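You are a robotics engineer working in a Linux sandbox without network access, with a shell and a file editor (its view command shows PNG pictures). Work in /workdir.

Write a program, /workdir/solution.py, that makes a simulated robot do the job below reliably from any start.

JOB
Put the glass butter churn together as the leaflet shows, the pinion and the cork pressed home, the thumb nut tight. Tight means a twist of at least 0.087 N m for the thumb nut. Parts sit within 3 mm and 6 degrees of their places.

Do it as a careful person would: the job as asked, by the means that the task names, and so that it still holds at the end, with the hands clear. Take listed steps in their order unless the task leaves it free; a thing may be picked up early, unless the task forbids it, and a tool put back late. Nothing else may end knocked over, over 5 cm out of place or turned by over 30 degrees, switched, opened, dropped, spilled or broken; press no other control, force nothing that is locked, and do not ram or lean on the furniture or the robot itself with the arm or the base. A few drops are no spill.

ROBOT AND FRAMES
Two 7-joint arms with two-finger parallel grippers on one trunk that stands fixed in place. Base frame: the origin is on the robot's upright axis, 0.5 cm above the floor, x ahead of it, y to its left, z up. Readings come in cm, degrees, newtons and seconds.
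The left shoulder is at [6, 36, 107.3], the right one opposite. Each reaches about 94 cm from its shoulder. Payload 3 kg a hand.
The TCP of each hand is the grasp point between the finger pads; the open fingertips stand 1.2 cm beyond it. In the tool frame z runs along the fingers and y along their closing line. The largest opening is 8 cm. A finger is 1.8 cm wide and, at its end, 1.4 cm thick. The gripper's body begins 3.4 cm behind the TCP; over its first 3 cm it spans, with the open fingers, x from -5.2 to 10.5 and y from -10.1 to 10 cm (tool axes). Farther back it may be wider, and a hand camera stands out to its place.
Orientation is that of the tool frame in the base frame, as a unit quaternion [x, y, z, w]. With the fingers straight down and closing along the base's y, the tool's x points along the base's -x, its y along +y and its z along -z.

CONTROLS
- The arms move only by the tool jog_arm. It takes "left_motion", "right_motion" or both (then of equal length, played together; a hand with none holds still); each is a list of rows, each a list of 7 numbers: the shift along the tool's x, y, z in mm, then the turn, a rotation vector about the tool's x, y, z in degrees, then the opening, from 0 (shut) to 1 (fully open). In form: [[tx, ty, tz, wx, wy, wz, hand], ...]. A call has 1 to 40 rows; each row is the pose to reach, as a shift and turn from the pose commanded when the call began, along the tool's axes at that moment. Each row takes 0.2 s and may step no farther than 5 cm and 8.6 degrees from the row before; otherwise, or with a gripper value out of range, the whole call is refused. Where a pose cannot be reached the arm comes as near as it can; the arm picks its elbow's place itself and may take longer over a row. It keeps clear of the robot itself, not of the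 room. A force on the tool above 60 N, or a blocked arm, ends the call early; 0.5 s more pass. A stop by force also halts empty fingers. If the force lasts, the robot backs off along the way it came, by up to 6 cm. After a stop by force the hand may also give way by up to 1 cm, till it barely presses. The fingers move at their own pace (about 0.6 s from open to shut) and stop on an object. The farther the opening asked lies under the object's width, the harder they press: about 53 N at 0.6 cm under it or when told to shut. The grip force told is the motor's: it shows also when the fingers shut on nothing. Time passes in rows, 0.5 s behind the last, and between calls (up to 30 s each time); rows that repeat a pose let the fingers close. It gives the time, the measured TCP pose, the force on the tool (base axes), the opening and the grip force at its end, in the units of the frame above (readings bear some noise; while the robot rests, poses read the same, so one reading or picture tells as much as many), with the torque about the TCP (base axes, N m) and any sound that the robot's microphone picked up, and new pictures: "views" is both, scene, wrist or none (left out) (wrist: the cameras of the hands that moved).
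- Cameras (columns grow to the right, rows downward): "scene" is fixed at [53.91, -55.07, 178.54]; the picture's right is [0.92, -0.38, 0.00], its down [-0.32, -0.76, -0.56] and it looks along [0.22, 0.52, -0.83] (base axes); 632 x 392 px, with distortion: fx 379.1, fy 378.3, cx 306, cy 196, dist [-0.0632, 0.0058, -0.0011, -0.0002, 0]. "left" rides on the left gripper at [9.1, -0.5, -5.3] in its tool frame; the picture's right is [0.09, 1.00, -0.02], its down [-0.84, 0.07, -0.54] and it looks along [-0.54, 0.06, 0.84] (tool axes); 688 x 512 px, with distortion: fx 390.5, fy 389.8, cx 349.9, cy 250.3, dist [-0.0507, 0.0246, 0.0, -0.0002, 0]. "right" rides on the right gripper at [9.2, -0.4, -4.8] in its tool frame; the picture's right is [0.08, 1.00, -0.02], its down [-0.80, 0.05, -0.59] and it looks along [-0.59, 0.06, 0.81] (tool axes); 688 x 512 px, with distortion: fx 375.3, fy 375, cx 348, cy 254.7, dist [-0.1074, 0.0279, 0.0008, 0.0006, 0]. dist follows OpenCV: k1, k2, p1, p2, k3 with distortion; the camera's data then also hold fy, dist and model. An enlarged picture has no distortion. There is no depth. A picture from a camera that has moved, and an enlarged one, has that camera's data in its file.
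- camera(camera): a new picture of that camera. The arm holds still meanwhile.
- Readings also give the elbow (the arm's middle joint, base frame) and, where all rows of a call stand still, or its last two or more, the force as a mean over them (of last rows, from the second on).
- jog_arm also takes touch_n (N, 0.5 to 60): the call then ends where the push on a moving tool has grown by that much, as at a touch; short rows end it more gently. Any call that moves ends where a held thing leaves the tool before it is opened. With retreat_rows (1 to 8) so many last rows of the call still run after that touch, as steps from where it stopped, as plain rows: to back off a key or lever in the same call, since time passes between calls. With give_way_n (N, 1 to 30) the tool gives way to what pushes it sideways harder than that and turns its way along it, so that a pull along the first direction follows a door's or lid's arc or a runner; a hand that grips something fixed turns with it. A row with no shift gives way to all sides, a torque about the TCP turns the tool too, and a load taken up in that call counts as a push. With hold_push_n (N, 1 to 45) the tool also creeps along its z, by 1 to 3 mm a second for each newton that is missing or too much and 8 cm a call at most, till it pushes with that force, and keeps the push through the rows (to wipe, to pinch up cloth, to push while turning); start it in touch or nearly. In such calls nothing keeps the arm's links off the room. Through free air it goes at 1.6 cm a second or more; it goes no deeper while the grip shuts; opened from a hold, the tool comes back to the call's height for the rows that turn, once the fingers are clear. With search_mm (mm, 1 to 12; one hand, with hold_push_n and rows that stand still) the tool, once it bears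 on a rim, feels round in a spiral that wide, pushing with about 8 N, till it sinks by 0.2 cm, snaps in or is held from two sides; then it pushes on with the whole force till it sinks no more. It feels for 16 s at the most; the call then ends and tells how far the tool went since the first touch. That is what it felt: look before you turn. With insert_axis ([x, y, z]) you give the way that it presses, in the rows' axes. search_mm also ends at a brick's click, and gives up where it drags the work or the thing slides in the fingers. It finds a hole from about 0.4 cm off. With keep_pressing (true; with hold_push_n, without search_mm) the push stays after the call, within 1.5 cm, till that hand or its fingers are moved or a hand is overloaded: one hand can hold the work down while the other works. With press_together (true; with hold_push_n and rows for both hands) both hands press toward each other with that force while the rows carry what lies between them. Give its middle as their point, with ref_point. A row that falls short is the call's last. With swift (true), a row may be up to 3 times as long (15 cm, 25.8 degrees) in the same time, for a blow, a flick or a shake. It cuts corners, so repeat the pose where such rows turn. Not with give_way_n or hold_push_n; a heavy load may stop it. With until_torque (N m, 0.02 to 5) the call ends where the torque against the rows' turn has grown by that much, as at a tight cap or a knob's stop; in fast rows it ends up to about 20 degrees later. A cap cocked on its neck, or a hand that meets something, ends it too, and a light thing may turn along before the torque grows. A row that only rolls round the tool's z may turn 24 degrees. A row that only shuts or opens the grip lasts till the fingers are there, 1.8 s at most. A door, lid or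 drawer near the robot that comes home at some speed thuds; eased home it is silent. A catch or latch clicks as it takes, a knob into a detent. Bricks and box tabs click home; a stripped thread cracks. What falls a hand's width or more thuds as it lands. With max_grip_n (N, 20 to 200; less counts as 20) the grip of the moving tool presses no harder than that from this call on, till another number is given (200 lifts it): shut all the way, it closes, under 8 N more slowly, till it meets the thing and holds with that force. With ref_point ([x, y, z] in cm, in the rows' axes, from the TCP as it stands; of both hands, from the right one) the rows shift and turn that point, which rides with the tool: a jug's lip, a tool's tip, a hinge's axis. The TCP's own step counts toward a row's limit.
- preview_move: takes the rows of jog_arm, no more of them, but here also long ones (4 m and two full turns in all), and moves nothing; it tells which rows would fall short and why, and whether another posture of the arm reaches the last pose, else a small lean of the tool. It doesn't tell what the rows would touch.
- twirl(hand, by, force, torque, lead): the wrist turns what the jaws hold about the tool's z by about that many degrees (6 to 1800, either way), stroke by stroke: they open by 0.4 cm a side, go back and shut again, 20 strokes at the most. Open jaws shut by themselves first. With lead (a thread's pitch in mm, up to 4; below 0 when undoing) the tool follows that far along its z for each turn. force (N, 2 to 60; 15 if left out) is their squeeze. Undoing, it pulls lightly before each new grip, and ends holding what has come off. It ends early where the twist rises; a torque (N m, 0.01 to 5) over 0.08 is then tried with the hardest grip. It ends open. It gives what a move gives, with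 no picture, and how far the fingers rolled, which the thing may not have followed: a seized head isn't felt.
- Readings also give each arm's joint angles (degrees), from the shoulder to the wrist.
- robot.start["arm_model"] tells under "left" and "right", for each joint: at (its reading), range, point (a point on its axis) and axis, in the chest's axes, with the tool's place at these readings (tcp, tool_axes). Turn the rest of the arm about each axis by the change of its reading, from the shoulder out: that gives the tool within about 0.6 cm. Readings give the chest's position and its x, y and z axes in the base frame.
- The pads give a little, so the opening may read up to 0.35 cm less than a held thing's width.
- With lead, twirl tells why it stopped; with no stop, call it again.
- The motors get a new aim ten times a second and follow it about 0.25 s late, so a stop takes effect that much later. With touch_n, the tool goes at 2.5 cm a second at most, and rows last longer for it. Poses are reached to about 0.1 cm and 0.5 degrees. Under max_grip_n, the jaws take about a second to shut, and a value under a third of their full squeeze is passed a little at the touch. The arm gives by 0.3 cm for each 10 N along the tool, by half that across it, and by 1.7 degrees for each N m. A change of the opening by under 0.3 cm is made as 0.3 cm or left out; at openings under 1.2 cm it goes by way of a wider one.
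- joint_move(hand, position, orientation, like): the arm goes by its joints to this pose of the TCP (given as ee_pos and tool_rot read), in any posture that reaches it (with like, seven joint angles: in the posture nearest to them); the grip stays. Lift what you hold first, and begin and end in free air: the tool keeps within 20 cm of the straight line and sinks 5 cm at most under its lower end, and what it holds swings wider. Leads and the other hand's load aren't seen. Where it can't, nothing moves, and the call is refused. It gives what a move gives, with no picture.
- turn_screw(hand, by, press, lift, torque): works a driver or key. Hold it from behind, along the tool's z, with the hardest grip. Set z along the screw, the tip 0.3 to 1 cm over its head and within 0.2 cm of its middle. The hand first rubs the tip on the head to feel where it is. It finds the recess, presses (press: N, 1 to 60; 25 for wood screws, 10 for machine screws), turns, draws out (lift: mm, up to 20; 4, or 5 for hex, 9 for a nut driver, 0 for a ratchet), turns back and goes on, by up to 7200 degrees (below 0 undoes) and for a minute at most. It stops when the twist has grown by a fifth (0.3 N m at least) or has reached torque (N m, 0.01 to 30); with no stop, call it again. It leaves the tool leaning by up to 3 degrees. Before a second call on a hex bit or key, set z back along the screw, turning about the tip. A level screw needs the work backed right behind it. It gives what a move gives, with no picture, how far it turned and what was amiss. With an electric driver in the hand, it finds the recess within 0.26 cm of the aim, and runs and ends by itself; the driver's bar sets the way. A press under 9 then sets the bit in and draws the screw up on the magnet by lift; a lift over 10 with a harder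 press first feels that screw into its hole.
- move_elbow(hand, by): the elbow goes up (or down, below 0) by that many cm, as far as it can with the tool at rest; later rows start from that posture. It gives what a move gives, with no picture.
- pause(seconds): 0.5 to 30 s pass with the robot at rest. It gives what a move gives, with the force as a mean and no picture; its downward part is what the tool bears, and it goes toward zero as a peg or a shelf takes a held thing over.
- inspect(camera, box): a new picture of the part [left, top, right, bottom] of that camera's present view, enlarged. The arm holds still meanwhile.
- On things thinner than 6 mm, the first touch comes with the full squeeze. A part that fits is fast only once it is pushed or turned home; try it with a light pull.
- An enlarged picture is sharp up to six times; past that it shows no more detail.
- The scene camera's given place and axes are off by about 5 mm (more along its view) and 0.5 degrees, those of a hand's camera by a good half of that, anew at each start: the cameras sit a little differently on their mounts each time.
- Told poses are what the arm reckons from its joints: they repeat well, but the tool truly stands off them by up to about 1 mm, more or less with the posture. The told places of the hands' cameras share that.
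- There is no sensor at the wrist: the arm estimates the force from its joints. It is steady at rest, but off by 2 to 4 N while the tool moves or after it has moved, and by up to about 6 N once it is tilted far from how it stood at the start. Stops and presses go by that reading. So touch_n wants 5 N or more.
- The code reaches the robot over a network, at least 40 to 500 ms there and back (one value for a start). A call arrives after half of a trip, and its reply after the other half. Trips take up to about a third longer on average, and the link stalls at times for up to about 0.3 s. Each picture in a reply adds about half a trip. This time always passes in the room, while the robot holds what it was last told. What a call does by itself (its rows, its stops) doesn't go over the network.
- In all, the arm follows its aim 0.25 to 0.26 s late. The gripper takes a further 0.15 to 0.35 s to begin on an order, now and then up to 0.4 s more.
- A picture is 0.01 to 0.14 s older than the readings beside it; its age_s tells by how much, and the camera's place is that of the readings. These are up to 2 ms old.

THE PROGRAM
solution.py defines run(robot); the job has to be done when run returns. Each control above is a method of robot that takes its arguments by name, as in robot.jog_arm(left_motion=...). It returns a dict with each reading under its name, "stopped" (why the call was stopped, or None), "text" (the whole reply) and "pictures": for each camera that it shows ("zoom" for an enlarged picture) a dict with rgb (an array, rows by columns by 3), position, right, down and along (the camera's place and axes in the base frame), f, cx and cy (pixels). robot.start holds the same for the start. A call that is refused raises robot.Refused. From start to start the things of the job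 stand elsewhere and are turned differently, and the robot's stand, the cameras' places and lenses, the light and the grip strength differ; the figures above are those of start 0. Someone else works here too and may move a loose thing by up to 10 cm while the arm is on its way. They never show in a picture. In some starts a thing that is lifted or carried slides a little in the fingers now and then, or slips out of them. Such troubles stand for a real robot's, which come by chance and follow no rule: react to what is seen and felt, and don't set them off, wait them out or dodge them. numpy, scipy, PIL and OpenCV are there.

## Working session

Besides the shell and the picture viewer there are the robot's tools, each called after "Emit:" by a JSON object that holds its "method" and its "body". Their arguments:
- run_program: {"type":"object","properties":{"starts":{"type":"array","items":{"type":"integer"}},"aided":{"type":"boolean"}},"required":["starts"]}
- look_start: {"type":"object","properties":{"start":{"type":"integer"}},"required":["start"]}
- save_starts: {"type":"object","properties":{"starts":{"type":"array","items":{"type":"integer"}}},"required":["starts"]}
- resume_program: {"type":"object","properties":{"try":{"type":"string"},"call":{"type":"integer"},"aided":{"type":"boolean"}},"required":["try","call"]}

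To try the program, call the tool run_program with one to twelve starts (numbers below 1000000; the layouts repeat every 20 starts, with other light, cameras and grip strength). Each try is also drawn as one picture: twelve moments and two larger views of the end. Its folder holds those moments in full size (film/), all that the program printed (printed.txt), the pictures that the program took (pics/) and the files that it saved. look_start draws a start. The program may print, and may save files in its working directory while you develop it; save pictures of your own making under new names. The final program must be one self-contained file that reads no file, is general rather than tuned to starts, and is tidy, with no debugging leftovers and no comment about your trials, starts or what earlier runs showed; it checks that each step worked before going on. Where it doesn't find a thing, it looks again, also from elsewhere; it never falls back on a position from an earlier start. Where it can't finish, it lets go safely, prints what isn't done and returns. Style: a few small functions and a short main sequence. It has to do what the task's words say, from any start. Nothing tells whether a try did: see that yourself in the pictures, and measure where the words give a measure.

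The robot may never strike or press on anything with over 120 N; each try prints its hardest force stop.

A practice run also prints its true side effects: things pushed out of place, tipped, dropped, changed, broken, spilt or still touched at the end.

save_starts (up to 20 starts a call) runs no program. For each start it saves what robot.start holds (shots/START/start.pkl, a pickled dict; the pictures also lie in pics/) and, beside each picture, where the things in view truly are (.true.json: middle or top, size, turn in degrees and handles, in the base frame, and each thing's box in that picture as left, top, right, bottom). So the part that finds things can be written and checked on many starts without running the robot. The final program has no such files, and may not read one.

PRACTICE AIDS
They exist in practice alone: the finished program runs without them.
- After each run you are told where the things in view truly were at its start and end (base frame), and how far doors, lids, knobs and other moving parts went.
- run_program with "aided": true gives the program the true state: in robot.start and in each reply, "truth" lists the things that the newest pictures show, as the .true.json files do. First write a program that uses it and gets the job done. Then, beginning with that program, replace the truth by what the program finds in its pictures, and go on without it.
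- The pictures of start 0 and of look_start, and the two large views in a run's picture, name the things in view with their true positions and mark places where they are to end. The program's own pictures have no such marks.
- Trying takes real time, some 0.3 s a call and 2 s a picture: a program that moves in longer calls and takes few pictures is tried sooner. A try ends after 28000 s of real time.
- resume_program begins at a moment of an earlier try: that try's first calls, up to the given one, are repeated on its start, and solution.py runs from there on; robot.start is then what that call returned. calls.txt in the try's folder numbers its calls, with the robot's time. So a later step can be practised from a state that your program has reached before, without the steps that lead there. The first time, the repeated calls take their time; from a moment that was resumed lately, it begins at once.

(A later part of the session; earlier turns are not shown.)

Emit:
{"method": "run_program", "body": {"starts": [90,91,93,94], "aided": true}}

```text
start 90: the program ran to its end; ended at 420 s after 331 calls; force stops 0; side effects: none; picture: runs/039_start90/film.png
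truly, at the start (base frame, cm): butter churn jar middle [73.8, -3.5, 91.8], turned -166.0 degrees; churn paddle middle [79.6, 23.2, 94.5], turned 20.0 degrees; churn lid middle [73.5, 14.3, 89.1], turned -83.0 degrees; crank wheel middle [73.5, -27.8, 90.4], turned 107.0 degrees; steel washer middle [78.0, -36.3, 87.3], turned -166.0 degrees; cork bung middle [77.3, -18.4, 87.5], turned 57.0 degrees; brass pinion middle [68.5, -17.9, 87.0], turned -131.0 degrees; thumb nut middle [67.6, -34.5, 87.0], turned 120.0 degrees; churn lid board middle [74.6, 18.1, 86.8], turned -100.0 degrees; churn gear board middle [72.8, -28.1, 86.1], turned -88.0 degrees
truly, at the end (base frame, cm): butter churn jar middle [73.8, -3.5, 91.8], turned -166.0 degrees; churn paddle middle [73.8, -3.5, 94.5], turned 1.0 degrees; churn lid middle [73.8, -3.4, 100.5], turned 18.0 degrees; crank wheel middle [77.8, -2.1, 104.0], turned 19.0 degrees; steel washer middle [78.3, -36.0, 87.0], turned -171.0 degrees; cork bung middle [77.3, -18.4, 87.5], turned 57.0 degrees; brass pinion middle [73.8, -3.5, 101.7], turned 178.0 degrees; thumb nut middle [67.6, -34.5, 87.0], turned 120.0 degrees; churn gear board middle [72.8, -28.1, 86.1], turned -88.0 degrees; churn lid board middle [74.6, 18.1, 86.8], turned -100.0 degrees; lettuce heart middle [94.0, 50.0, 87.8], turned -1.0 degrees; lettuce heart middle [94.0, 42.6, 87.6], turned 1.0 degrees; apple ring middle [92.8, -32.2, 85.4], turned 0.0 degrees; apple ring middle [92.4, -25.1, 85.4], turned 0.0 degrees; salad tray middle [94.1, 47.1, 85.8], turned -90.0 degrees
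truly, parts that move: linen unit top drawer slides from 0 (shut) to 574 (open) mm: 0 at the start, 0 to 0 on the way, 0 at the end; kitchen scale tare button slides from 0 (shut) to 2 (open) mm: -0 at the start, -0 to -0 on the way, -0 at the end; salad spinner crank turns from 0 (shut) to 360 (open) degrees: -0 at the start, -0 to -0 on the way, -0 at the end; linen unit second drawer slides from 0 (shut) to 574 (open) mm: 0 at the start, 0 to 0 on the way, 0 at the end; fruit dryer heat dial turns from 0 (shut) to 210 (open) degrees: 0 at the start, 0 to 0 on the way, 0 at the end; larder cupboard drawer slides from 0 (shut) to 574 (open) mm: 0 at the start, 0 to 0 on the way, 0 at the end; fruit dryer top tray slides from 0 (shut) to 174 (open) mm: 0 at the start, 0 to 0 on the way, 0 at the end; fruit dryer middle tray slides from 0 (shut) to 174 (open) mm: 0 at the start, 0 to 0 on the way, 0 at the end

start 91: the program ran to its end; ended at 698 s after 448 calls; force stops 0; side effects: lettuce heart was pushed out of place; picture: runs/039_start91/film.png
truly, at the start (base frame, cm): butter churn jar middle [68.3, 12.2, 103.6], turned -138.0 degrees; churn paddle middle [70.9, 49.5, 106.4], turned -65.0 degrees; churn lid middle [65.2, 40.3, 100.7], turned 7.0 degrees; crank wheel middle [74.1, -16.8, 102.2], turned 158.0 degrees; steel washer middle [78.4, -25.4, 98.9], turned 8.0 degrees; cork bung middle [75.8, -6.5, 99.0], turned -40.0 degrees; brass pinion middle [67.5, -8.7, 98.6], turned 50.0 degrees; thumb nut middle [70.3, -25.9, 98.5], turned -20.0 degrees; churn gear board middle [72.2, -17.1, 97.6], turned -82.0 degrees; churn lid board middle [68.7, 43.4, 98.4], turned -105.0 degrees
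truly, at the end (base frame, cm): butter churn jar middle [68.3, 12.2, 103.6], turned -138.0 degrees; churn paddle middle [68.3, 12.3, 106.4], turned 29.0 degrees; churn lid middle [68.2, 12.4, 112.8], turned 0.0 degrees; crank wheel middle [72.6, 12.5, 116.5], turned 20.0 degrees; steel washer middle [72.5, 12.4, 114.6], turned -10.0 degrees; cork bung middle [65.2, 12.3, 111.9], turned -69.0 degrees; brass pinion middle [68.3, 12.3, 114.1], turned 63.0 degrees; thumb nut middle [72.5, 12.4, 116.5], turned -5.0 degrees; churn lid board middle [68.7, 43.4, 98.4], turned -105.0 degrees; churn gear board middle [72.3, -17.2, 97.6], turned -83.0 degrees; breakfast bowl middle [89.6, 35.3, 100.1], turned 6.0 degrees; lettuce heart middle [86.5, 68.9, 99.4], turned -30.0 degrees; salad tray middle [83.6, 73.2, 97.4], turned -79.0 degrees; lettuce heart middle [83.5, 76.2, 99.7], turned 1.0 degrees
truly, parts that move: kitchen scale tare button slides from 0 (shut) to 2 (open) mm: -0 at the start, -0 to -0 on the way, -0 at the end; salad spinner crank turns from 0 (shut) to 360 (open) degrees: -0 at the start, -0 to -0 on the way, -0 at the end; salad spinner lid turns from 0 (shut) to 96 (open) degrees: -0 at the start, -0 to -0 on the way, -0 at the end; salad spinner basket turns from 0 (shut) to 360 (open) degrees: -0 at the start, -0 to -0 on the way, -0 at the end; linen unit second drawer slides from 0 (shut) to 645 (open) mm: 0 at the start, 0 to 0 on the way, 0 at the end; larder cupboard drawer slides from 0 (shut) to 645 (open) mm: 0 at the start, 0 to 0 on the way, 0 at the end; fruit dryer heat dial turns from 0 (shut) to 210 (open) degrees: 0 at the start, 0 to 0 on the way, 0 at the end; fruit dryer bottom tray slides from 0 (shut) to 196 (open) mm: 0 at the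 start, 0 to 0 on the way, 0 at the end

start 93: the program ran to its end; ended at 168 s after 113 calls; force stops 0; side effects: none; picture: runs/039_start93/film.png
truly, at the start (base frame, cm): butter churn jar middle [80.8, -9.3, 91.0], turned -133.0 degrees; churn paddle middle [79.2, 23.3, 93.4], turned 158.0 degrees; churn lid middle [75.7, 11.6, 88.6], turned -33.0 degrees; crank wheel middle [77.5, -35.2, 89.9], turned 143.0 degrees; steel washer middle [79.3, -44.0, 87.1], turned -7.0 degrees; cork bung middle [81.5, -26.3, 87.2], turned -7.0 degrees; brass pinion middle [73.1, -28.4, 86.8], turned -28.0 degrees; thumb nut middle [71.8, -42.7, 86.8], turned 178.0 degrees; churn lid board middle [77.7, 18.6, 86.7], turned -90.0 degrees; churn gear board middle [75.7, -35.0, 86.0], turned -97.0 degrees
truly, at the end (base frame, cm): butter churn jar middle [80.8, -9.3, 91.0], turned -133.0 degrees; churn paddle middle [88.5, 36.9, 87.7], turned 23.0 degrees; churn lid middle [75.7, 11.6, 88.6], turned -33.0 degrees; crank wheel middle [77.5, -35.2, 89.9], turned 143.0 degrees; steel washer middle [79.3, -44.0, 87.1], turned -7.0 degrees; cork bung middle [81.5, -26.3, 87.2], turned -7.0 degrees; brass pinion middle [73.1, -28.4, 86.8], turned -28.0 degrees; thumb nut middle [71.8, -42.7, 86.8], turned 178.0 degrees; churn gear board middle [75.7, -35.0, 86.0], turned -97.0 degrees; churn lid board middle [77.7, 18.6, 86.7], turned -90.0 degrees
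truly, parts that move: linen unit top drawer slides from 0 (shut) to 565 (open) mm: 0 at the start, 0 to 0 on the way, 0 at the end; salad spinner crank turns from 0 (shut) to 360 (open) degrees: -0 at the start, -0 to -0 on the way, -0 at the end

start 94: the program ran to its end; ended at 635 s after 443 calls; force stops 0; side effects: none; picture: runs/039_start94/film.png
truly, at the start (base frame, cm): butter churn jar middle [62.2, 7.8, 90.8], turned -133.0 degrees; churn paddle middle [68.1, 40.0, 93.2], turned -91.0 degrees; churn lid middle [66.2, 23.5, 88.4], turned -167.0 degrees; crank wheel middle [63.2, -19.4, 89.6], turned 144.0 degrees; steel washer middle [65.3, -28.0, 86.8], turned -6.0 degrees; cork bung middle [67.0, -10.4, 86.9], turned -130.0 degrees; brass pinion middle [56.5, -9.7, 86.6], turned -172.0 degrees; thumb nut middle [56.2, -29.3, 86.5], turned -111.0 degrees; churn gear board middle [61.5, -19.2, 85.7], turned -96.0 degrees; churn lid board middle [67.6, 31.2, 86.4], turned -89.0 degrees; apple ring middle [80.5, -24.2, 85.1], turned 174.0 degrees; apple ring middle [80.8, -17.0, 85.2], turned -6.0 degrees; apple ring middle [81.0, -9.9, 85.1], turned -6.0 degrees; fruit dryer top tray middle [99.6, -19.4, 102.1], slid to 0.0 (shut 0.0, open 15.6); fruit dryer heat dial middle [91.6, -18.6, 88.0], turned to 0.0 degrees (shut 0.0, open 210.0); apple ring middle [97.7, -25.9, 96.9], turned -6.0 degrees
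truly, at the end (base frame, cm): butter churn jar middle [62.1, 7.9, 90.8], turned -133.0 degrees; churn paddle middle [62.0, 8.0, 93.2], turned -156.0 degrees; churn lid middle [62.0, 8.1, 98.6], turned 3.0 degrees; crank wheel middle [66.0, 8.3, 101.8], turned 4.0 degrees; cork bung middle [58.6, -10.4, 86.9], turned 33.0 degrees; brass pinion middle [62.0, 8.0, 99.7], turned -152.0 degrees; thumb nut middle [66.0, 8.3, 101.8], turned -107.0 degrees; churn gear board middle [61.5, -19.2, 85.7], turned -96.0 degrees; churn lid board middle [67.6, 31.2, 86.4], turned -89.0 degrees; apple ring middle [80.5, -24.2, 85.1], turned 174.0 degrees; lettuce heart middle [88.7, 49.5, 87.4], turned -4.0 degrees; apple ring middle [80.8, -17.0, 85.2], turned -6.0 degrees; lettuce heart middle [89.3, 57.2, 87.6], turned -6.0 degrees; salad tray middle [89.3, 54.1, 85.5], turned -96.0 degrees; apple ring middle [81.0, -9.9, 85.1], turned -6.0 degrees; fruit dryer heat dial middle [91.6, -18.6, 88.0], turned to 0.0 degrees (shut 0.0, open 210.0)
truly, parts that move: fruit dryer top tray slides from 0 (shut) to 156 (open) mm: 0 at the start, 0 to 0 on the way, 0 at the end; fruit dryer heat dial turns from 0 (shut) to 210 (open) degrees: 0 at the start, 0 to 0 on the way, 0 at the end; linen unit top drawer slides from 0 (shut) to 570 (open) mm: 0 at the start, 0 to 0 on the way, 0 at the end; kitchen scale tare button slides from 0 (shut) to 2 (open) mm: -0 at the start, -0 to -0 on the way, -0 at the end; salad spinner lid turns from 0 (shut) to 96 (open) degrees: -0 at the start, -0 to -0 on the way, -0 at the end; salad spinner basket turns from 0 (shut) to 360 (open) degrees: -0 at the start, -0 to -0 on the way, -0 at the end; salad spinner crank turns from 0 (shut) to 360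 (open) degrees: -0 at the start, -0 to -0 on the way, -0 at the end; fruit dryer middle tray slides from 0 (shut) to 156 (open) mm: 0 at the start, 0 to 0 on the way, 0 at the end
```

```bash
cd /workdir && wc src/*.py && ls runs | tail -5 && ls runs/039* 
```

```text
  243  1424 11054 src/10_things.py
  313  2065 16466 src/20_vision.py
  170   979  8733 src/30_hand.py
  198  1283 11075 src/40_bench.py
  404  2222 18168 src/50_job.py
 1328  7973 65496 total
038_start96
039_start90
039_start91
039_start93
039_start94
runs/039_start90:
calls.txt
film
film.png
fits.pkl
log.txt
pics
printed.txt
rec.pkl
recog.pkl
solution.py
states.txt

runs/039_start91:
calls.txt
film
film.png
fits.pkl
log.txt
pics
printed.txt
rec.pkl
recog.pkl
solution.py
states.txt

runs/039_start93:
calls.txt
film
film.png
fits.pkl
log.txt
pics
printed.txt
rec.pkl
recog.pkl
solution.py
states.txt

runs/039_start94:
calls.txt
film
film.png
fits.pkl
log.txt
pics
printed.txt
rec.pkl
recog.pkl
solution.py
states.txt
```

```bash
cd /workdir && cat src/40_bench.py src/50_job.py
```

```text
# ---------------------------------------------------------------- the bench

# Places on the counter to look at: x, and y toward the hand's own side.
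STATIONS = ((70, 26), (70, 8), (73, 42), (80, 24), (60, 32), (70, -8), (80, 6), (60, 12), (70, 56))


class Bench:
    """Where the things were last seen, and how a hand looks at them and gets about among them."""

    def __init__(self, robot):
        self.hands = {side: Hand(robot, side) for side in ("left", "right")}
        self.working = self.hands["left"]
        self.things, self.homes, self.snags, self.fitted, self.screwed = {}, {}, [], [], 0
        self.counter, self.scale = None, np.ones(3)
        self.ceiling = min(hand.tcp[2] for hand in self.hands.values()) - 3

    def cylinders(self, without=None):
        """What a hand has to keep out of: the things, the parts' stands, and whatever the fingers have met."""
        stands = [[*self.homes[name].foot[:2], self.counter + top * self.scale[2], radius * self.scale[0]]
                  for name, (radius, top) in STANDS.items() if name in self.homes]
        things = [thing.cylinders() for name, thing in self.things.items() if name != without]
        return np.vstack([np.zeros((0, 4)), *stands, *things, *self.snags])

    def lowest(self, hand, point, heading, lean, margin):
        """The lowest height of the TCP over a point at which the hand and its load clear everything."""
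        if self.counter is None:
            return self.ceiling
        body = np.vstack([gripper_points(round(hand.gap, 1))] + ([hand.hold.hull()] if hand.hold else []))
        body = body @ attitude(heading, lean).T + at_height(point, 0)
        radii = np.zeros(len(body))
        if hand.hold:
            body = np.vstack([body, at_height(point, 0) + attitude(heading, lean) @ hand.hold.foot])
            radii = np.append(radii, hand.hold.cylinders()[:, 3].max())
        posts = self.cylinders()
        near = norm(body[:, None, :2] - posts[:, :2]) < radii[:, None] + posts[:, 3] + margin
        ground = np.where(near, posts[:, 2], 0).max(1, initial=self.counter + 2.2)
        return (ground - body[:, 2]).max() + margin / 2

    def travel(self, hand, point, heading, lean):
        """Goes over the things to a point, or to as near above it as is clear."""
        start, goal = np.array([*hand.aim, hand.heading, hand.lean]), np.array([*point, heading, lean])
        span = norm((goal - start)[:2]) + norm((goal - start)[3:]) / 5
        height = max(self.lowest(hand, at[:3], *at[3:], 1.2 if span < 10 else 3.5)
                     for at in np.linspace(start, goal, int(span / 1.5) + 2))
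        end = at_height(point, max(point[2], self.lowest(hand, point, heading, lean, 1.2)))
        stopped = hand.aim[2] < height - 0.05 and hand.move(at_height(hand.aim, height))
        stopped = stopped or hand.move(at_height(end, max(height, end[2])), heading, lean)
        stopped = stopped or end[2] < height - 0.05 and hand.move(end)
        if stopped or norm(hand.tcp - end) > 2:
            raise Trouble(f"the {hand.side} hand did not arrive: {stopped or 'out of reach'}")

    def park(self, hand):
        point = np.array([57, 6 + 42 * hand.outward, self.ceiling])
        if norm((hand.aim - point)[:2]) > 1:
            if self.things:
                self.travel(hand, point, 0, 35)
            hand.rest_at(point)

    def engage(self, side):
        """Gives a hand, with the other one out of its way."""
        if self.working.side != side:
            self.park(self.working)
            self.working = self.hands[side]
        return self.working

    def note(self, thing):
        """Keeps a thing's pose. If it is fitted, the rest of the churn is turned and shifted to suit it."""
        if thing.name in self.fitted:
            base, off = self.things[STEPS[thing.name].base], STEPS[thing.name].seat[0] * self.scale[0]
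            spin = (thing.yaw - self.things["lid"].yaw if thing.name == "lid"
                    else bearing((thing.foot - base.foot) * off) - base.yaw if off else 0)
            shift = at_height(thing.foot - base.foot - level(base.yaw + spin) * off, 0)
            if thing.name == "paddle":   # it has some play
                shift *= 1 - 0.2 / max(norm(shift), 0.2)
            for name in ["jar"] + self.fitted:
                self.things[name] = self.things[name].swung(UP * spin, base.foot)
                self.things[name].foot += shift
        if norm((thing.foot - self.homes.get(thing.name, thing).foot)[:2]) < 0.6:
            self.homes[thing.name] = thing
        self.things[thing.name] = thing

    def glance(self, hand, guesses, slack, spread):
        """Looks for a thing near some guesses from where the hand is. Gives the best match and the picture."""
        first = guesses[0]
        turned = [first.swung(UP * yaw, first.middle).hull() for yaw in range(0, 360, 90 if first.tilt < 45 else 360)]
        view = hand.zoom(np.vstack(turned), slack + 0.2)
        others = [thing for thing in (hand.held, *self.things.values()) if thing and thing.name != first.name]
        return best_of(recognise(view, guess, slack, spread, others) for guess in guesses), view

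    def resting(self, name):
        """How a thing may stand or lie: for each ground that it may be on, a list of its poses over the origin."""
        if name in self.fitted:
            return [[Thing(name, UP * self.things[name].foot[2], self.scale)]]
        grounds, ways = [STEPS[name].rest if name in STEPS else 0], [(0, 0)]
        if name in STEPS and name in self.things:
            grounds += [ground for ground in (1, 0, LID_TOP)[:2 + ("lid" in self.fitted)] if abs(ground - grounds[0]) > 0.5]
            ways += SHAPES[name].fallen
        return [[Thing(name, UP * (self.counter + (ground + foot) * self.scale[2]), self.scale,
                       turn([0, tilt, 0]) @ turn(UP * 45)) for tilt, foot in ways] for ground in grounds]

    def spot(self, hand, view, name):
        """Tries the likeliest places for a thing in a wide picture. Gives the best match."""
        fits = [Thing(name, view.eye, self.scale)]
        for poses in self.resting(name):
            for guess in likely_places(view, poses)[:3]:
                rivals = [replace(pose, foot=pose.foot + at_height(guess.middle - pose.middle, 0))
                          for pose in poses if abs(pose.tilt - guess.tilt) > 45]
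                fits.append(self.glance(hand, [guess, *rivals], 1.0, freedom(height=0.3, tilt=3 * bool(rivals)))[0])
                if fits[-1].certain:
                    return fits[-1]
        return best_of(fits)

    def overlook(self, hand, place):
        """A wide picture, from high up, with a place on the counter near its middle."""
        heading, lens = hand.facing(place), hand.lens
        to_base = attitude(heading, 40) @ lens.tool.T
        ahead = to_base @ (lens.eye - lens.tcp + 28 * lens.ray(lens.size * [0.5, 0.42]))
        point = at_height(place - ahead, self.ceiling)
        self.travel(hand, point + level(heading) * min(hand.spare_reach(point, heading, 40) - 2, 0), heading, 40)
        return hand.look()

    def scan(self, hand, name, others=()):
        """Looks for a thing, and for others on the way, from one place after another."""
        missing, places = [name, *others], [np.array([x, y * hand.outward, 0]) for x, y in STATIONS]
        if name in self.things:
            last = self.things[name].foot
            places = [last] + sorted(places, key=lambda place: norm((place - last)[:2]))
        for place in places:
            view = self.overlook(hand, place)
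            for seen in [self.spot(hand, view, wanted) for wanted in missing]:
                if seen.found:
                    self.note(seen)
                    missing.remove(seen.name)
            if not missing:
                return
        if name in missing:
            raise Impasse(f"could not find the {name}")

    def behold(self, hand, name, point, heading, lean, spread, slack=1.0):
        """Looks closely at a thing, with the TCP at a point or above it."""
        self.travel(hand, point, heading, lean)
        seen, view = self.glance(hand, [self.things[name]], slack, spread)
        if not seen.found:
            raise Trouble(f"the {name} is not where it was", missing=name)
        self.note(seen)
        return view

    def examine(self, hand, name, heading, lean, spread):
        """Measures a loose part from two sides, the second with the fingers over it, and checks that it lies still."""
        views, places = [], []
        for back in (4, 0):
            point = grip_point(self.things[name], lean) - level(heading) * back + UP * (2 + back / 2)
            views.append(self.behold(hand, name, point, heading, lean, spread))
            places.append(self.things[name].middle)
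        if norm((places[1] - places[0])[:2]) > 0.3:
            raise Trouble(f"the {name} does not lie still")
        self.note(fit(views, self.things[name], spread))
        return self.things[name]

    def find_lid(self):
        """Calibrates the cameras and finds the lid, and so roughly the counter's height and the kit's size."""
        left, right = self.hands.values()
        for hand in (right, left):
            calibrated = hand.calibrate()
            self.park(hand)
            if not (calibrated or hand.calibrate()):
                raise Impasse(f"the {hand.side} camera does not see its fingers")
        views = []
        for x, y in STATIONS:
            views.append(self.overlook(left, np.array([x, y, 0])))
            lid = rough_lid(views[-3:])
            if lid:
                lid = fit(views[-3:], lid, freedom(height=1, width=0.1))
                lid = self.glance(left, [lid], 0.6, freedom(width=0.05, tallness=0.05))[0]
                if lid.found:
                    return self.take_measure(lid)
        raise Impasse("could not find the lid")

    def survey(self):
        """Finds the jar, and measures the counter's height and the kit's size on the lid and the paddle."""
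        left = self.hands["left"]
        if "paddle" not in self.things:
            self.find_lid()
            self.scan(left, "paddle", ["jar"])
        if "jar" not in self.things:
            self.scan(self.engage("right"), "jar")
        for name, spread in (("lid", freedom(height=0.5, width=0.01, tallness=0.05)),
                             ("paddle", freedom(height=0.03, tilt=1, tallness=0.03))):
            self.take_measure(self.examine(self.engage("left"), name, left.facing(self.things[name].foot), 35, spread))

    def take_measure(self, part):
        """Takes the kit's size and the counter's height from a part that stands on its board."""
        self.scale, self.counter = part.scale, part.foot[2] - STEPS[part.name].rest * part.scale[2]
        self.ceiling = self.counter + 25
        self.note(part)
        for name, thing in self.things.items():
            rest = STEPS[name].rest if name in STEPS else 0
            thing.scale, thing.foot = self.scale, at_height(thing.foot, self.counter + rest * self.scale[2])
# ---------------------------------------------------------------- choosing how to hold the hand

BACKWARD = -25   # the farthest that a hand can lean back with its fingertips on a flat top


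def seat_of(bench, name):
    """A part as it is to sit on its base."""
    step = STEPS[name]
    base = bench.things[step.base]
    yaw = base.yaw
    if name == "lid":   # its stud is to point away from the hand that will turn the nut
        hand = nearer_hand(bench)
        yaw = hand.facing(base.foot) + (30 if hand.side == "left" else -5)
    foot = base.foot + (level(base.yaw) * step.seat[0] + UP * step.seat[1]) * bench.scale
    return Thing(name, foot, bench.scale, turn(UP * yaw))


def nearer_hand(bench):
    return min(bench.hands.values(), key=lambda hand: norm(bench.things["jar"].foot - hand.shoulder))


def opening_for(part):
    return round(max(STEPS[part.name].width * part.scale[0] + 1.1, 2.6), 1)


def strain(bench, hand, part, heading, lean, rise):
    """How awkward a grip is: crowded, near the end of the arm's reach (up to `rise` above it), or askew."""
    point = grip_point(part, lean)
    posts = np.vstack([bench.cylinders(without=part.name), part.cylinders()])
    posts = posts[norm(posts[:, :2] - point[:2]) > posts[:, 3]]
    body = point + gripper_points(opening_for(part)) @ attitude(heading, lean).T
    room = np.maximum(norm(body[:, None, :2] - posts[:, :2]) - posts[:, 3], body[:, 2:] - posts[:, 2]).min(0)
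    spare = min(hand.spare_reach(point + UP * z, heading, lean) for z in (0, rise))
    return (5 * (room.min(initial=9) < 0.1) + 0.4 * (np.maximum(1.2 - room, 0) ** 2).sum() + 10 * (spare < 0.2)
            + 0.2 * max(2.5 - spare, 0) + abs(heading - hand.facing(point)) * (lean + 3) / 8000)


def plan(bench, hand, part, goal, leans, any_turn):
    """The least awkward way to bring a part to a goal: strain, lean, heading to take it, heading to leave it."""
    rise = 15 if part.name == "paddle" else 8 if part.name == "lid" else 4
    options = []
    for lean in leans:
        takes, leaves = hand.headings(part.foot, lean), hand.headings(goal.foot, lean)
        costs = np.add.outer([strain(bench, hand, part, heading, lean, rise) for heading in takes],
                             [strain(bench, hand, goal, heading, lean, rise) for heading in leaves])
        if not any_turn:
            costs += (wrap(leaves - takes[:, None] - goal.yaw + part.yaw) / (25 if part.name == "lid" else 8)) ** 2
        take, leave = np.unravel_index(costs.argmin(), costs.shape)
        options.append((costs.min() + 0.01 * abs(lean - leans[0]), lean, takes[take], leaves[leave]))
    return min(options)


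# ---------------------------------------------------------------- handling a part

def has_lost(hand):
    return hand.gap < 0.3 * STEPS[hand.hold.name].width


def check_hold(hand):
    """Measures how the part sits in the fingers, where it may have slid and swung."""
    part, across, fits = hand.held, hand.axes[:, 1], []
    if has_lost(hand):
        raise Trouble(f"the {part.name} is not in the fingers")
    askew = np.degrees(part.axes[:, 2] @ across)   # the pads leave it no sideways tilt
    part = part.swung(askew * np.cross(across, part.axes[:, 2]), hand.tcp)
    turned = [part.swung(part.axes[:, 2] * yaw, hand.tcp) for yaw in (0, -3, 3, -6, 6)]
    for slack, tips, plane in ((0.4, (0,), np.eye(3)[:2]), (2.0, range(-40, 41, 5), hand.axes.T[::2])):
        view = hand.zoom(part.hull(), slack + 0.2)
        guesses = [thing.swung(across * tip, hand.tcp) for thing in turned for tip in tips]
        fits += [fit([view], guess, freedom(0.3, 0.3, 3), reach=12)
                 for guess in [part] + search(view, guesses, slack, 0.03 + slack / 20, 3, plane=plane)]
        if best_of(fits).share > 0.75:
            break
    if best_of(fits).share < 0.5:
        raise Trouble(f"the {part.name} does not show between the fingers")
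    hand.held = best_of(fits)
    if abs(wrap(hand.righting_lean - hand.origin[2], 90)) > (30 if part.shape.fallen else 10):
        raise Trouble(f"the {part.name} has swung in the fingers")


def straddle(bench, hand, point):
    """Lowers the open fingers round a part."""
    hand.move(at_height(point, hand.aim[2]))
    if hand.move(point, step=0.5, touch_n=10) and hand.tcp[2] > point[2] + 0.2:
        bench.snags += [[*(hand.tcp + hand.axes @ [-0.5, side * (hand.gap / 2 + 0.7), 1]), 0.4] for side in (-1, 1)]
        raise Trouble("the fingers met something on their way down")
    hand.settle(0.07)


def pick(bench, hand, name, heading, lean):
    hand.grip(opening_for(bench.things[name]))
    part = bench.examine(hand, name, heading, lean, freedom(height=0.2, tilt=2))
    straddle(bench, hand, grip_point(part, lean))
    hand.held, hand.origin = bench.things.pop(name), (part, heading, lean)
    hand.grip(0, max_grip_n=STEPS[name].squeeze)
    hand.move(hand.aim + UP * 2.5, step=0.8)
    check_hold(hand)
    if grip_point(hand.held, lean)[2] < hand.tcp[2] - 0.9:
        raise Trouble(f"the {name} has slid down in the fingers")


def pose_for(hand, foot, heading, lean=45):
    """The TCP's place, heading and lean that bring the held part's foot to a point, upright or on its side."""
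    lean = np.clip(lean + wrap(hand.righting_lean - lean, 90), BACKWARD, BACKWARD + 95)
    lean = hand.lean if abs(lean - hand.lean) < 1 else lean
    return foot - attitude(heading, lean) @ hand.hold.foot, heading, lean


def lower(hand, height):
    """Lowers the held part till it bears on something. Gives how far above this height its foot stays."""
    for _ in range(2):
        hand.move(hand.aim - UP * (hand.held.foot[2] - height + 0.9), step=0.25, touch_n=7)
        if hand.held.foot[2] - height < 0.2 or has_lost(hand):
            break
    return hand.held.foot[2] - height


def release(bench, hand):
    part = hand.held
    hand.loosen(opening_for(part))
    hand.held = None
    bench.things[part.name] = part
    hand.move(hand.aim + UP * 2.5, step=1)


def put_down(bench, hand, goal, heading, lean):
    bench.travel(hand, *pose_for(hand, goal.foot + UP * 2.6, heading, lean))
    hand.settle(0.07)
    lower(hand, goal.foot[2])
    release(bench, hand)


def turn_round(bench, hand, name, yaw):
    """Lifts a part with the hand upright and puts it down again, turned toward a yaw."""
    goal = replace(bench.things[name], axes=turn(UP * yaw))
    _, lean, take, leave = plan(bench, hand, bench.things[name], goal, (0,), any_turn=False)
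    pick(bench, hand, name, take, lean)
    put_down(bench, hand, hand.origin[0], leave, lean)


def fallen_grip(bench, hand, part, leans, period):
    """The least awkward grip that heads toward a fallen part's top, give or take periods: strain, heading, lean."""
    top = bearing(part.axes[:, 2])
    grips = [(heading + wrap(top - heading, period), lean) for lean in leans
             for heading in hand.headings(part.foot, lean) if abs(wrap(top - heading, period)) < 3]
    return min([(strain(bench, hand, part, *grip, 4), *grip) for grip in grips], default=(99, 0, 0))


def lay_ready(bench, hand, name):
    """Lays a fallen part on its side in the open, with its top toward the arm."""
    capsized = bench.things[name].tilt > 135
    _, heading, lean = fallen_grip(bench, hand, bench.things[name], *(((50,), 5) if capsized else ((0, 20, 40), 180)))
    pick(bench, hand, name, heading, lean)
    part, lean = hand.origin[0], BACKWARD if capsized else 0
    middle = bench.homes["nut"].foot + UP * 1.1 if name == "cork" else part.middle
    heading = min(hand.headings(middle, lean),
                  key=lambda heading: attitude(heading, lean) @ hand.hold.axes[:, 2] @ level(hand.facing(middle)))
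    foot = middle - attitude(heading, lean) @ (hand.hold.middle - hand.hold.foot)
    put_down(bench, hand, replace(part, foot=foot), heading, lean)
    bench.park(hand)
    bench.scan(hand, name)


def take_up(bench, hand, name):
    """Picks a part up so that it can be fitted, moving it first if it lies badly. Gives the heading to fit it with."""
    leans, keyed = (35, 41, 47), bool(SHAPES[name].turns)
    for trial in range(5):
        part, seat = bench.things[name], seat_of(bench, name)
        if part.tilt > 45:
            cost, take, lean = fallen_grip(bench, hand, part, (BACKWARD,), 360)
            leave = plan(bench, hand, seat, seat, (BACKWARD + 90,), any_turn=True)[3]
            if part.tilt < 135 and cost < 3 + trial:
                break
            lay_ready(bench, hand, name)
        else:
            least, _, *best = plan(bench, hand, replace(part, axes=seat.axes), seat, leans, any_turn=True)
            cost, lean, take, leave = plan(bench, hand, part, seat, leans, any_turn=not keyed)
            if cost < least + 1 + trial:
                break
            turn_round(bench, hand, name, seat.yaw + best[0] - best[1])
    else:
        raise Impasse(f"the {name} lies so that it cannot be taken")
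    pick(bench, hand, name, take, lean)
    return leave


# ---------------------------------------------------------------- fitting a part

def find_entry(bench, hand, name, heading):
    """Looks past the held part at the point where it has to be threaded on."""
    step, seat = STEPS[name], seat_of(bench, name)
    point, heading, lean = pose_for(hand, seat.foot, heading)
    back = 2.8 + hand.hold.cylinders()[:, 3].max()
    point = point + UP * ((step.entry - step.seat[1]) * bench.scale[2] + 1.5) - level(heading) * back
    bench.behold(hand, step.guide, point, heading, lean, freedom(height=0.04, tilt=2 * (name == "lid")))
    if name == "lid":
        return bench.things["paddle"].world([0, 0, 16.4])
    entry = bench.things[step.base].world([step.seat[0], 0, step.entry])
    if not step.mark:
        return entry
    slack = 1.0 if name == "cork" else 0.2
    mark = recognise(hand.zoom(entry[None], 1 + slack), Thing(step.mark, entry, bench.scale), slack,
                     freedom(0.1, 0.02))
    if not mark.found:
        raise Trouble(f"the {step.mark} for the {name} does not show")
    return mark.foot


def thread_on(bench, hand, name, heading):
    """Brings the held part over its place and down onto it."""
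    if name == "wheel":   # its handle is to point away from the pinion
        heading += wrap(seat_of(bench, name).yaw - hand.held.yaw + hand.heading - heading)
    for trial in range(5):
        entry = find_entry(bench, hand, name, heading) + (trial > 1) * 0.1 * level(trial * 120)
        seat = seat_of(bench, name)
        bench.travel(hand, *pose_for(hand, entry + UP * 0.5, heading))
        check_hold(hand)
        point, heading, lean = pose_for(hand, entry + UP * 0.5, heading)
        hand.move(at_height(point, hand.aim[2]), heading, lean)
        if not hand.move(point, step=0.5, touch_n=10):
            hand.settle(0.035)
            if name == "lid" and not hand.move(hand.aim - UP * 2.8, step=0.25, touch_n=8):
                hand.move(hand.aim + at_height(seat.foot - entry, -1), step=0.3, touch_n=10)   # rights the paddle
            if -0.75 < lower(hand, seat.foot[2]) < STEPS[name].proud:
                return
        if has_lost(hand):
            raise Trouble(f"the {name} has left the fingers")
        hand.move(at_height(hand.aim, max(point[2], hand.aim[2]) + 0.5), step=0.5)
    raise Trouble(f"the {name} does not go on")


def press_home(hand, snaps):
    """Presses the held part home. Without one more snap, the fingers take it anew, as they may have slid down it."""
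    for trial in range(3):
        if trial:
            part = hand.held
            hand.loosen(opening_for(part))
            hand.move(hand.aim + 0.3 * UP - 0.15 * level(hand.heading))
            hand.grip(0)
            hand.held = part
        if has_lost(hand):
            return
        hand.press(45)
        hand.press(3, dwell=4)
        if hand.snaps > snaps:
            return


def is_seated(bench, part):
    off = part.foot - seat_of(bench, part.name).foot
    loose = 2 if part.name == "paddle" else 1   # it leans till the lid holds it
    return max(norm(off[:2]), abs(off[2])) < 0.6 * loose and part.tilt < 6 * loose


def install(bench, name):
    """Takes a part and fits it. A snap, or else a look, tells that it sits in its place."""
    hand = bench.engage(STEPS[name].side)
    unknown = [other for other in STEPS if other not in bench.things and STEPS[other].side == hand.side]
    if name in unknown:
        bench.scan(hand, name, unknown[1:])
    if not is_seated(bench, bench.things[name]):
        heading, snaps = take_up(bench, hand, name), hand.snaps
        thread_on(bench, hand, name, heading)
        if STEPS[name].pressed:
            press_home(hand, snaps)
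        release(bench, hand)
        if hand.snaps == snaps:
            point = hand.aim + UP * 2 - level(hand.heading) * 5
            bench.behold(hand, name, point, hand.heading, hand.lean, freedom(height=0.08, tilt=2))
            if not is_seated(bench, bench.things[name]):
                raise Trouble(f"the {name} does not sit in its place")
    bench.fitted.append(name)


# ---------------------------------------------------------------- the thumb nut

PITCH, NUT_HOME = 0.125, 4.75


def behold_churn(bench, hand):
    """Finds how the churn stands by its two gears. Gives its yaw."""
    heading = hand.facing(bench.things["lid"].foot)
    point = bench.things["lid"].world([2, 0, 13]) - level(heading) * 5
    for name in ("pinion", "wheel"):
        bench.behold(hand, name, point, heading, 35, freedom(height=0.04), slack=3)
    return bench.things["lid"].yaw


def straddle_nut(bench, hand):
    """Puts the open fingers round the nut. Gives the point that they turn about."""
    hand.grip(opening_for(bench.things["nut"]))
    bench.behold(hand, "wheel", seat_of(bench, "nut").foot + UP * 4, bench.things["wheel"].yaw, 35, freedom())
    centre = at_height(bench.things["wheel"].foot, bench.things["lid"].world([0, 0, NUT_HOME + 0.45])[2] + 1.42)
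    straddle(bench, hand, centre)
    return centre


def churn_swing(bench, hand):
    """How far the churn has turned clockwise round the held nut since it was last seen."""
    wheel = bench.things["wheel"]
    seen = bench.glance(hand, [wheel], 0.6, freedom(0.3, 0.02, 0.3))[0]
    if not seen.found or hand.gap < 0.7 * STEPS["nut"].width:
        raise Trouble("the nut is no longer between the fingers")
    swing = wrap(wheel.yaw - seen.yaw)
    lid = bench.things["lid"].swung(-UP * swing, wheel.foot)
    bench.note(replace(lid, foot=lid.foot + at_height(seen.foot - wheel.foot, 0)))
    return swing


def stroke_nut(bench, hand, angle, push, looks):
    """Turns the nut by an angle, or till the churn comes along. Gives the churn's swing at each look."""
    opening, swings = hand.opening, []
    hand.grip(0, max_grip_n=200)
    while len(swings) < looks and sum(swings[-2:]) < 11:
        hand.press(push, 0 if swings else 4, -angle / looks)
        swings.append(churn_swing(bench, hand))
    bench.screwed += len(swings) * angle / looks - sum(swings)
    hand.press(3, dwell=2)
    hand.loosen(opening)
    return swings


def screw_nut(bench):
    """Runs the nut down in strokes that keep clear of the crank handle.

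    The hand presses on the nut meanwhile, which brakes the churn on the counter with well over the twist
    that is asked for. So the nut is tight when it drags the churn round in the middle of a stroke.
    """
    hand = bench.engage(nearer_hand(bench).side)
    yaw, centre = behold_churn(bench, hand), straddle_nut(bench, hand)
    half = min(np.degrees(np.arccos((1.7 / bench.scale[0] + 0.32) / HANDLE)), 37.5)
    thread = 360 * (STEPS["nut"].seat[1] - NUT_HOME) * bench.scale[2] / PITCH
    push, looks, swings = 12, 1, [0]
    while len(swings) == looks and bench.screwed < 2 * thread:
        if bench.screwed > 0.8 * thread or swings[-1] > half:
            push, looks = 25, 5
        wheel = bench.things["wheel"]
        if norm((wheel.foot - centre)[:2]) > 0.3:
            centre = at_height((wheel.foot + centre) / 2, centre[2])
        hand.move(centre, wheel.yaw + half, 35)
        hand.settle(0.12)
        swings = stroke_nut(bench, hand, 2 * half, push, looks)
    hand.move(hand.aim + UP * 3, step=1)
    if wrap(yaw - behold_churn(bench, hand)) < 6 or not 0.5 < bench.screwed / thread < 2:
        raise Trouble("the nut does not get tight")


# ---------------------------------------------------------------- the job

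def recover(bench, missing):
    """Frees the hands, putting back what they hold, and looks for what is missing."""
    hand = bench.working
    if hand.hold and has_lost(hand):
        missing = hand.hold.name
        release(bench, hand)
    elif hand.hold:
        put_down(bench, hand, *hand.origin)
    else:
        let_go(bench)
    bench.park(hand)
    if missing:
        bench.scan(hand, missing)


def let_go(bench):
    """Opens the working hand where it is, after setting down what it holds, and lifts it clear."""
    hand = bench.working
    if hand.hold:
        lower(hand, bench.counter)
        release(bench, hand)
    elif hand.opening == 0:
        hand.grip(hand.gap + 1.2)
        hand.move(hand.aim + UP * 3, step=1)


def perform(bench, step):
    """Does a step, and after trouble puts things right and does it again."""
    trouble = None
    for _ in range(7):
        try:
            if trouble:
                recover(bench, trouble.missing)
            return bench.survey() if step == "survey" else screw_nut(bench) if step == "screw" else install(bench, step)
        except Trouble as new_trouble:
            trouble = new_trouble
    raise Impasse(trouble)


ORDER = ("survey", "paddle", "lid", "pinion", "wheel", "washer", "nut", "screw", "cork")


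def run(robot):
    bench = Bench(robot)
    for number, step in enumerate(ORDER):
        try:
            perform(bench, step)
        except (Impasse, robot.Refused) as reason:
            print(f"Stopped, because {reason}. Not done: {', '.join(ORDER[number:])}.")
            break
    try:
        let_go(bench)
        bench.park(bench.working)
    except (Trouble, robot.Refused) as reason:
        print(f"The hand could not be taken clear: {reason}.")
```

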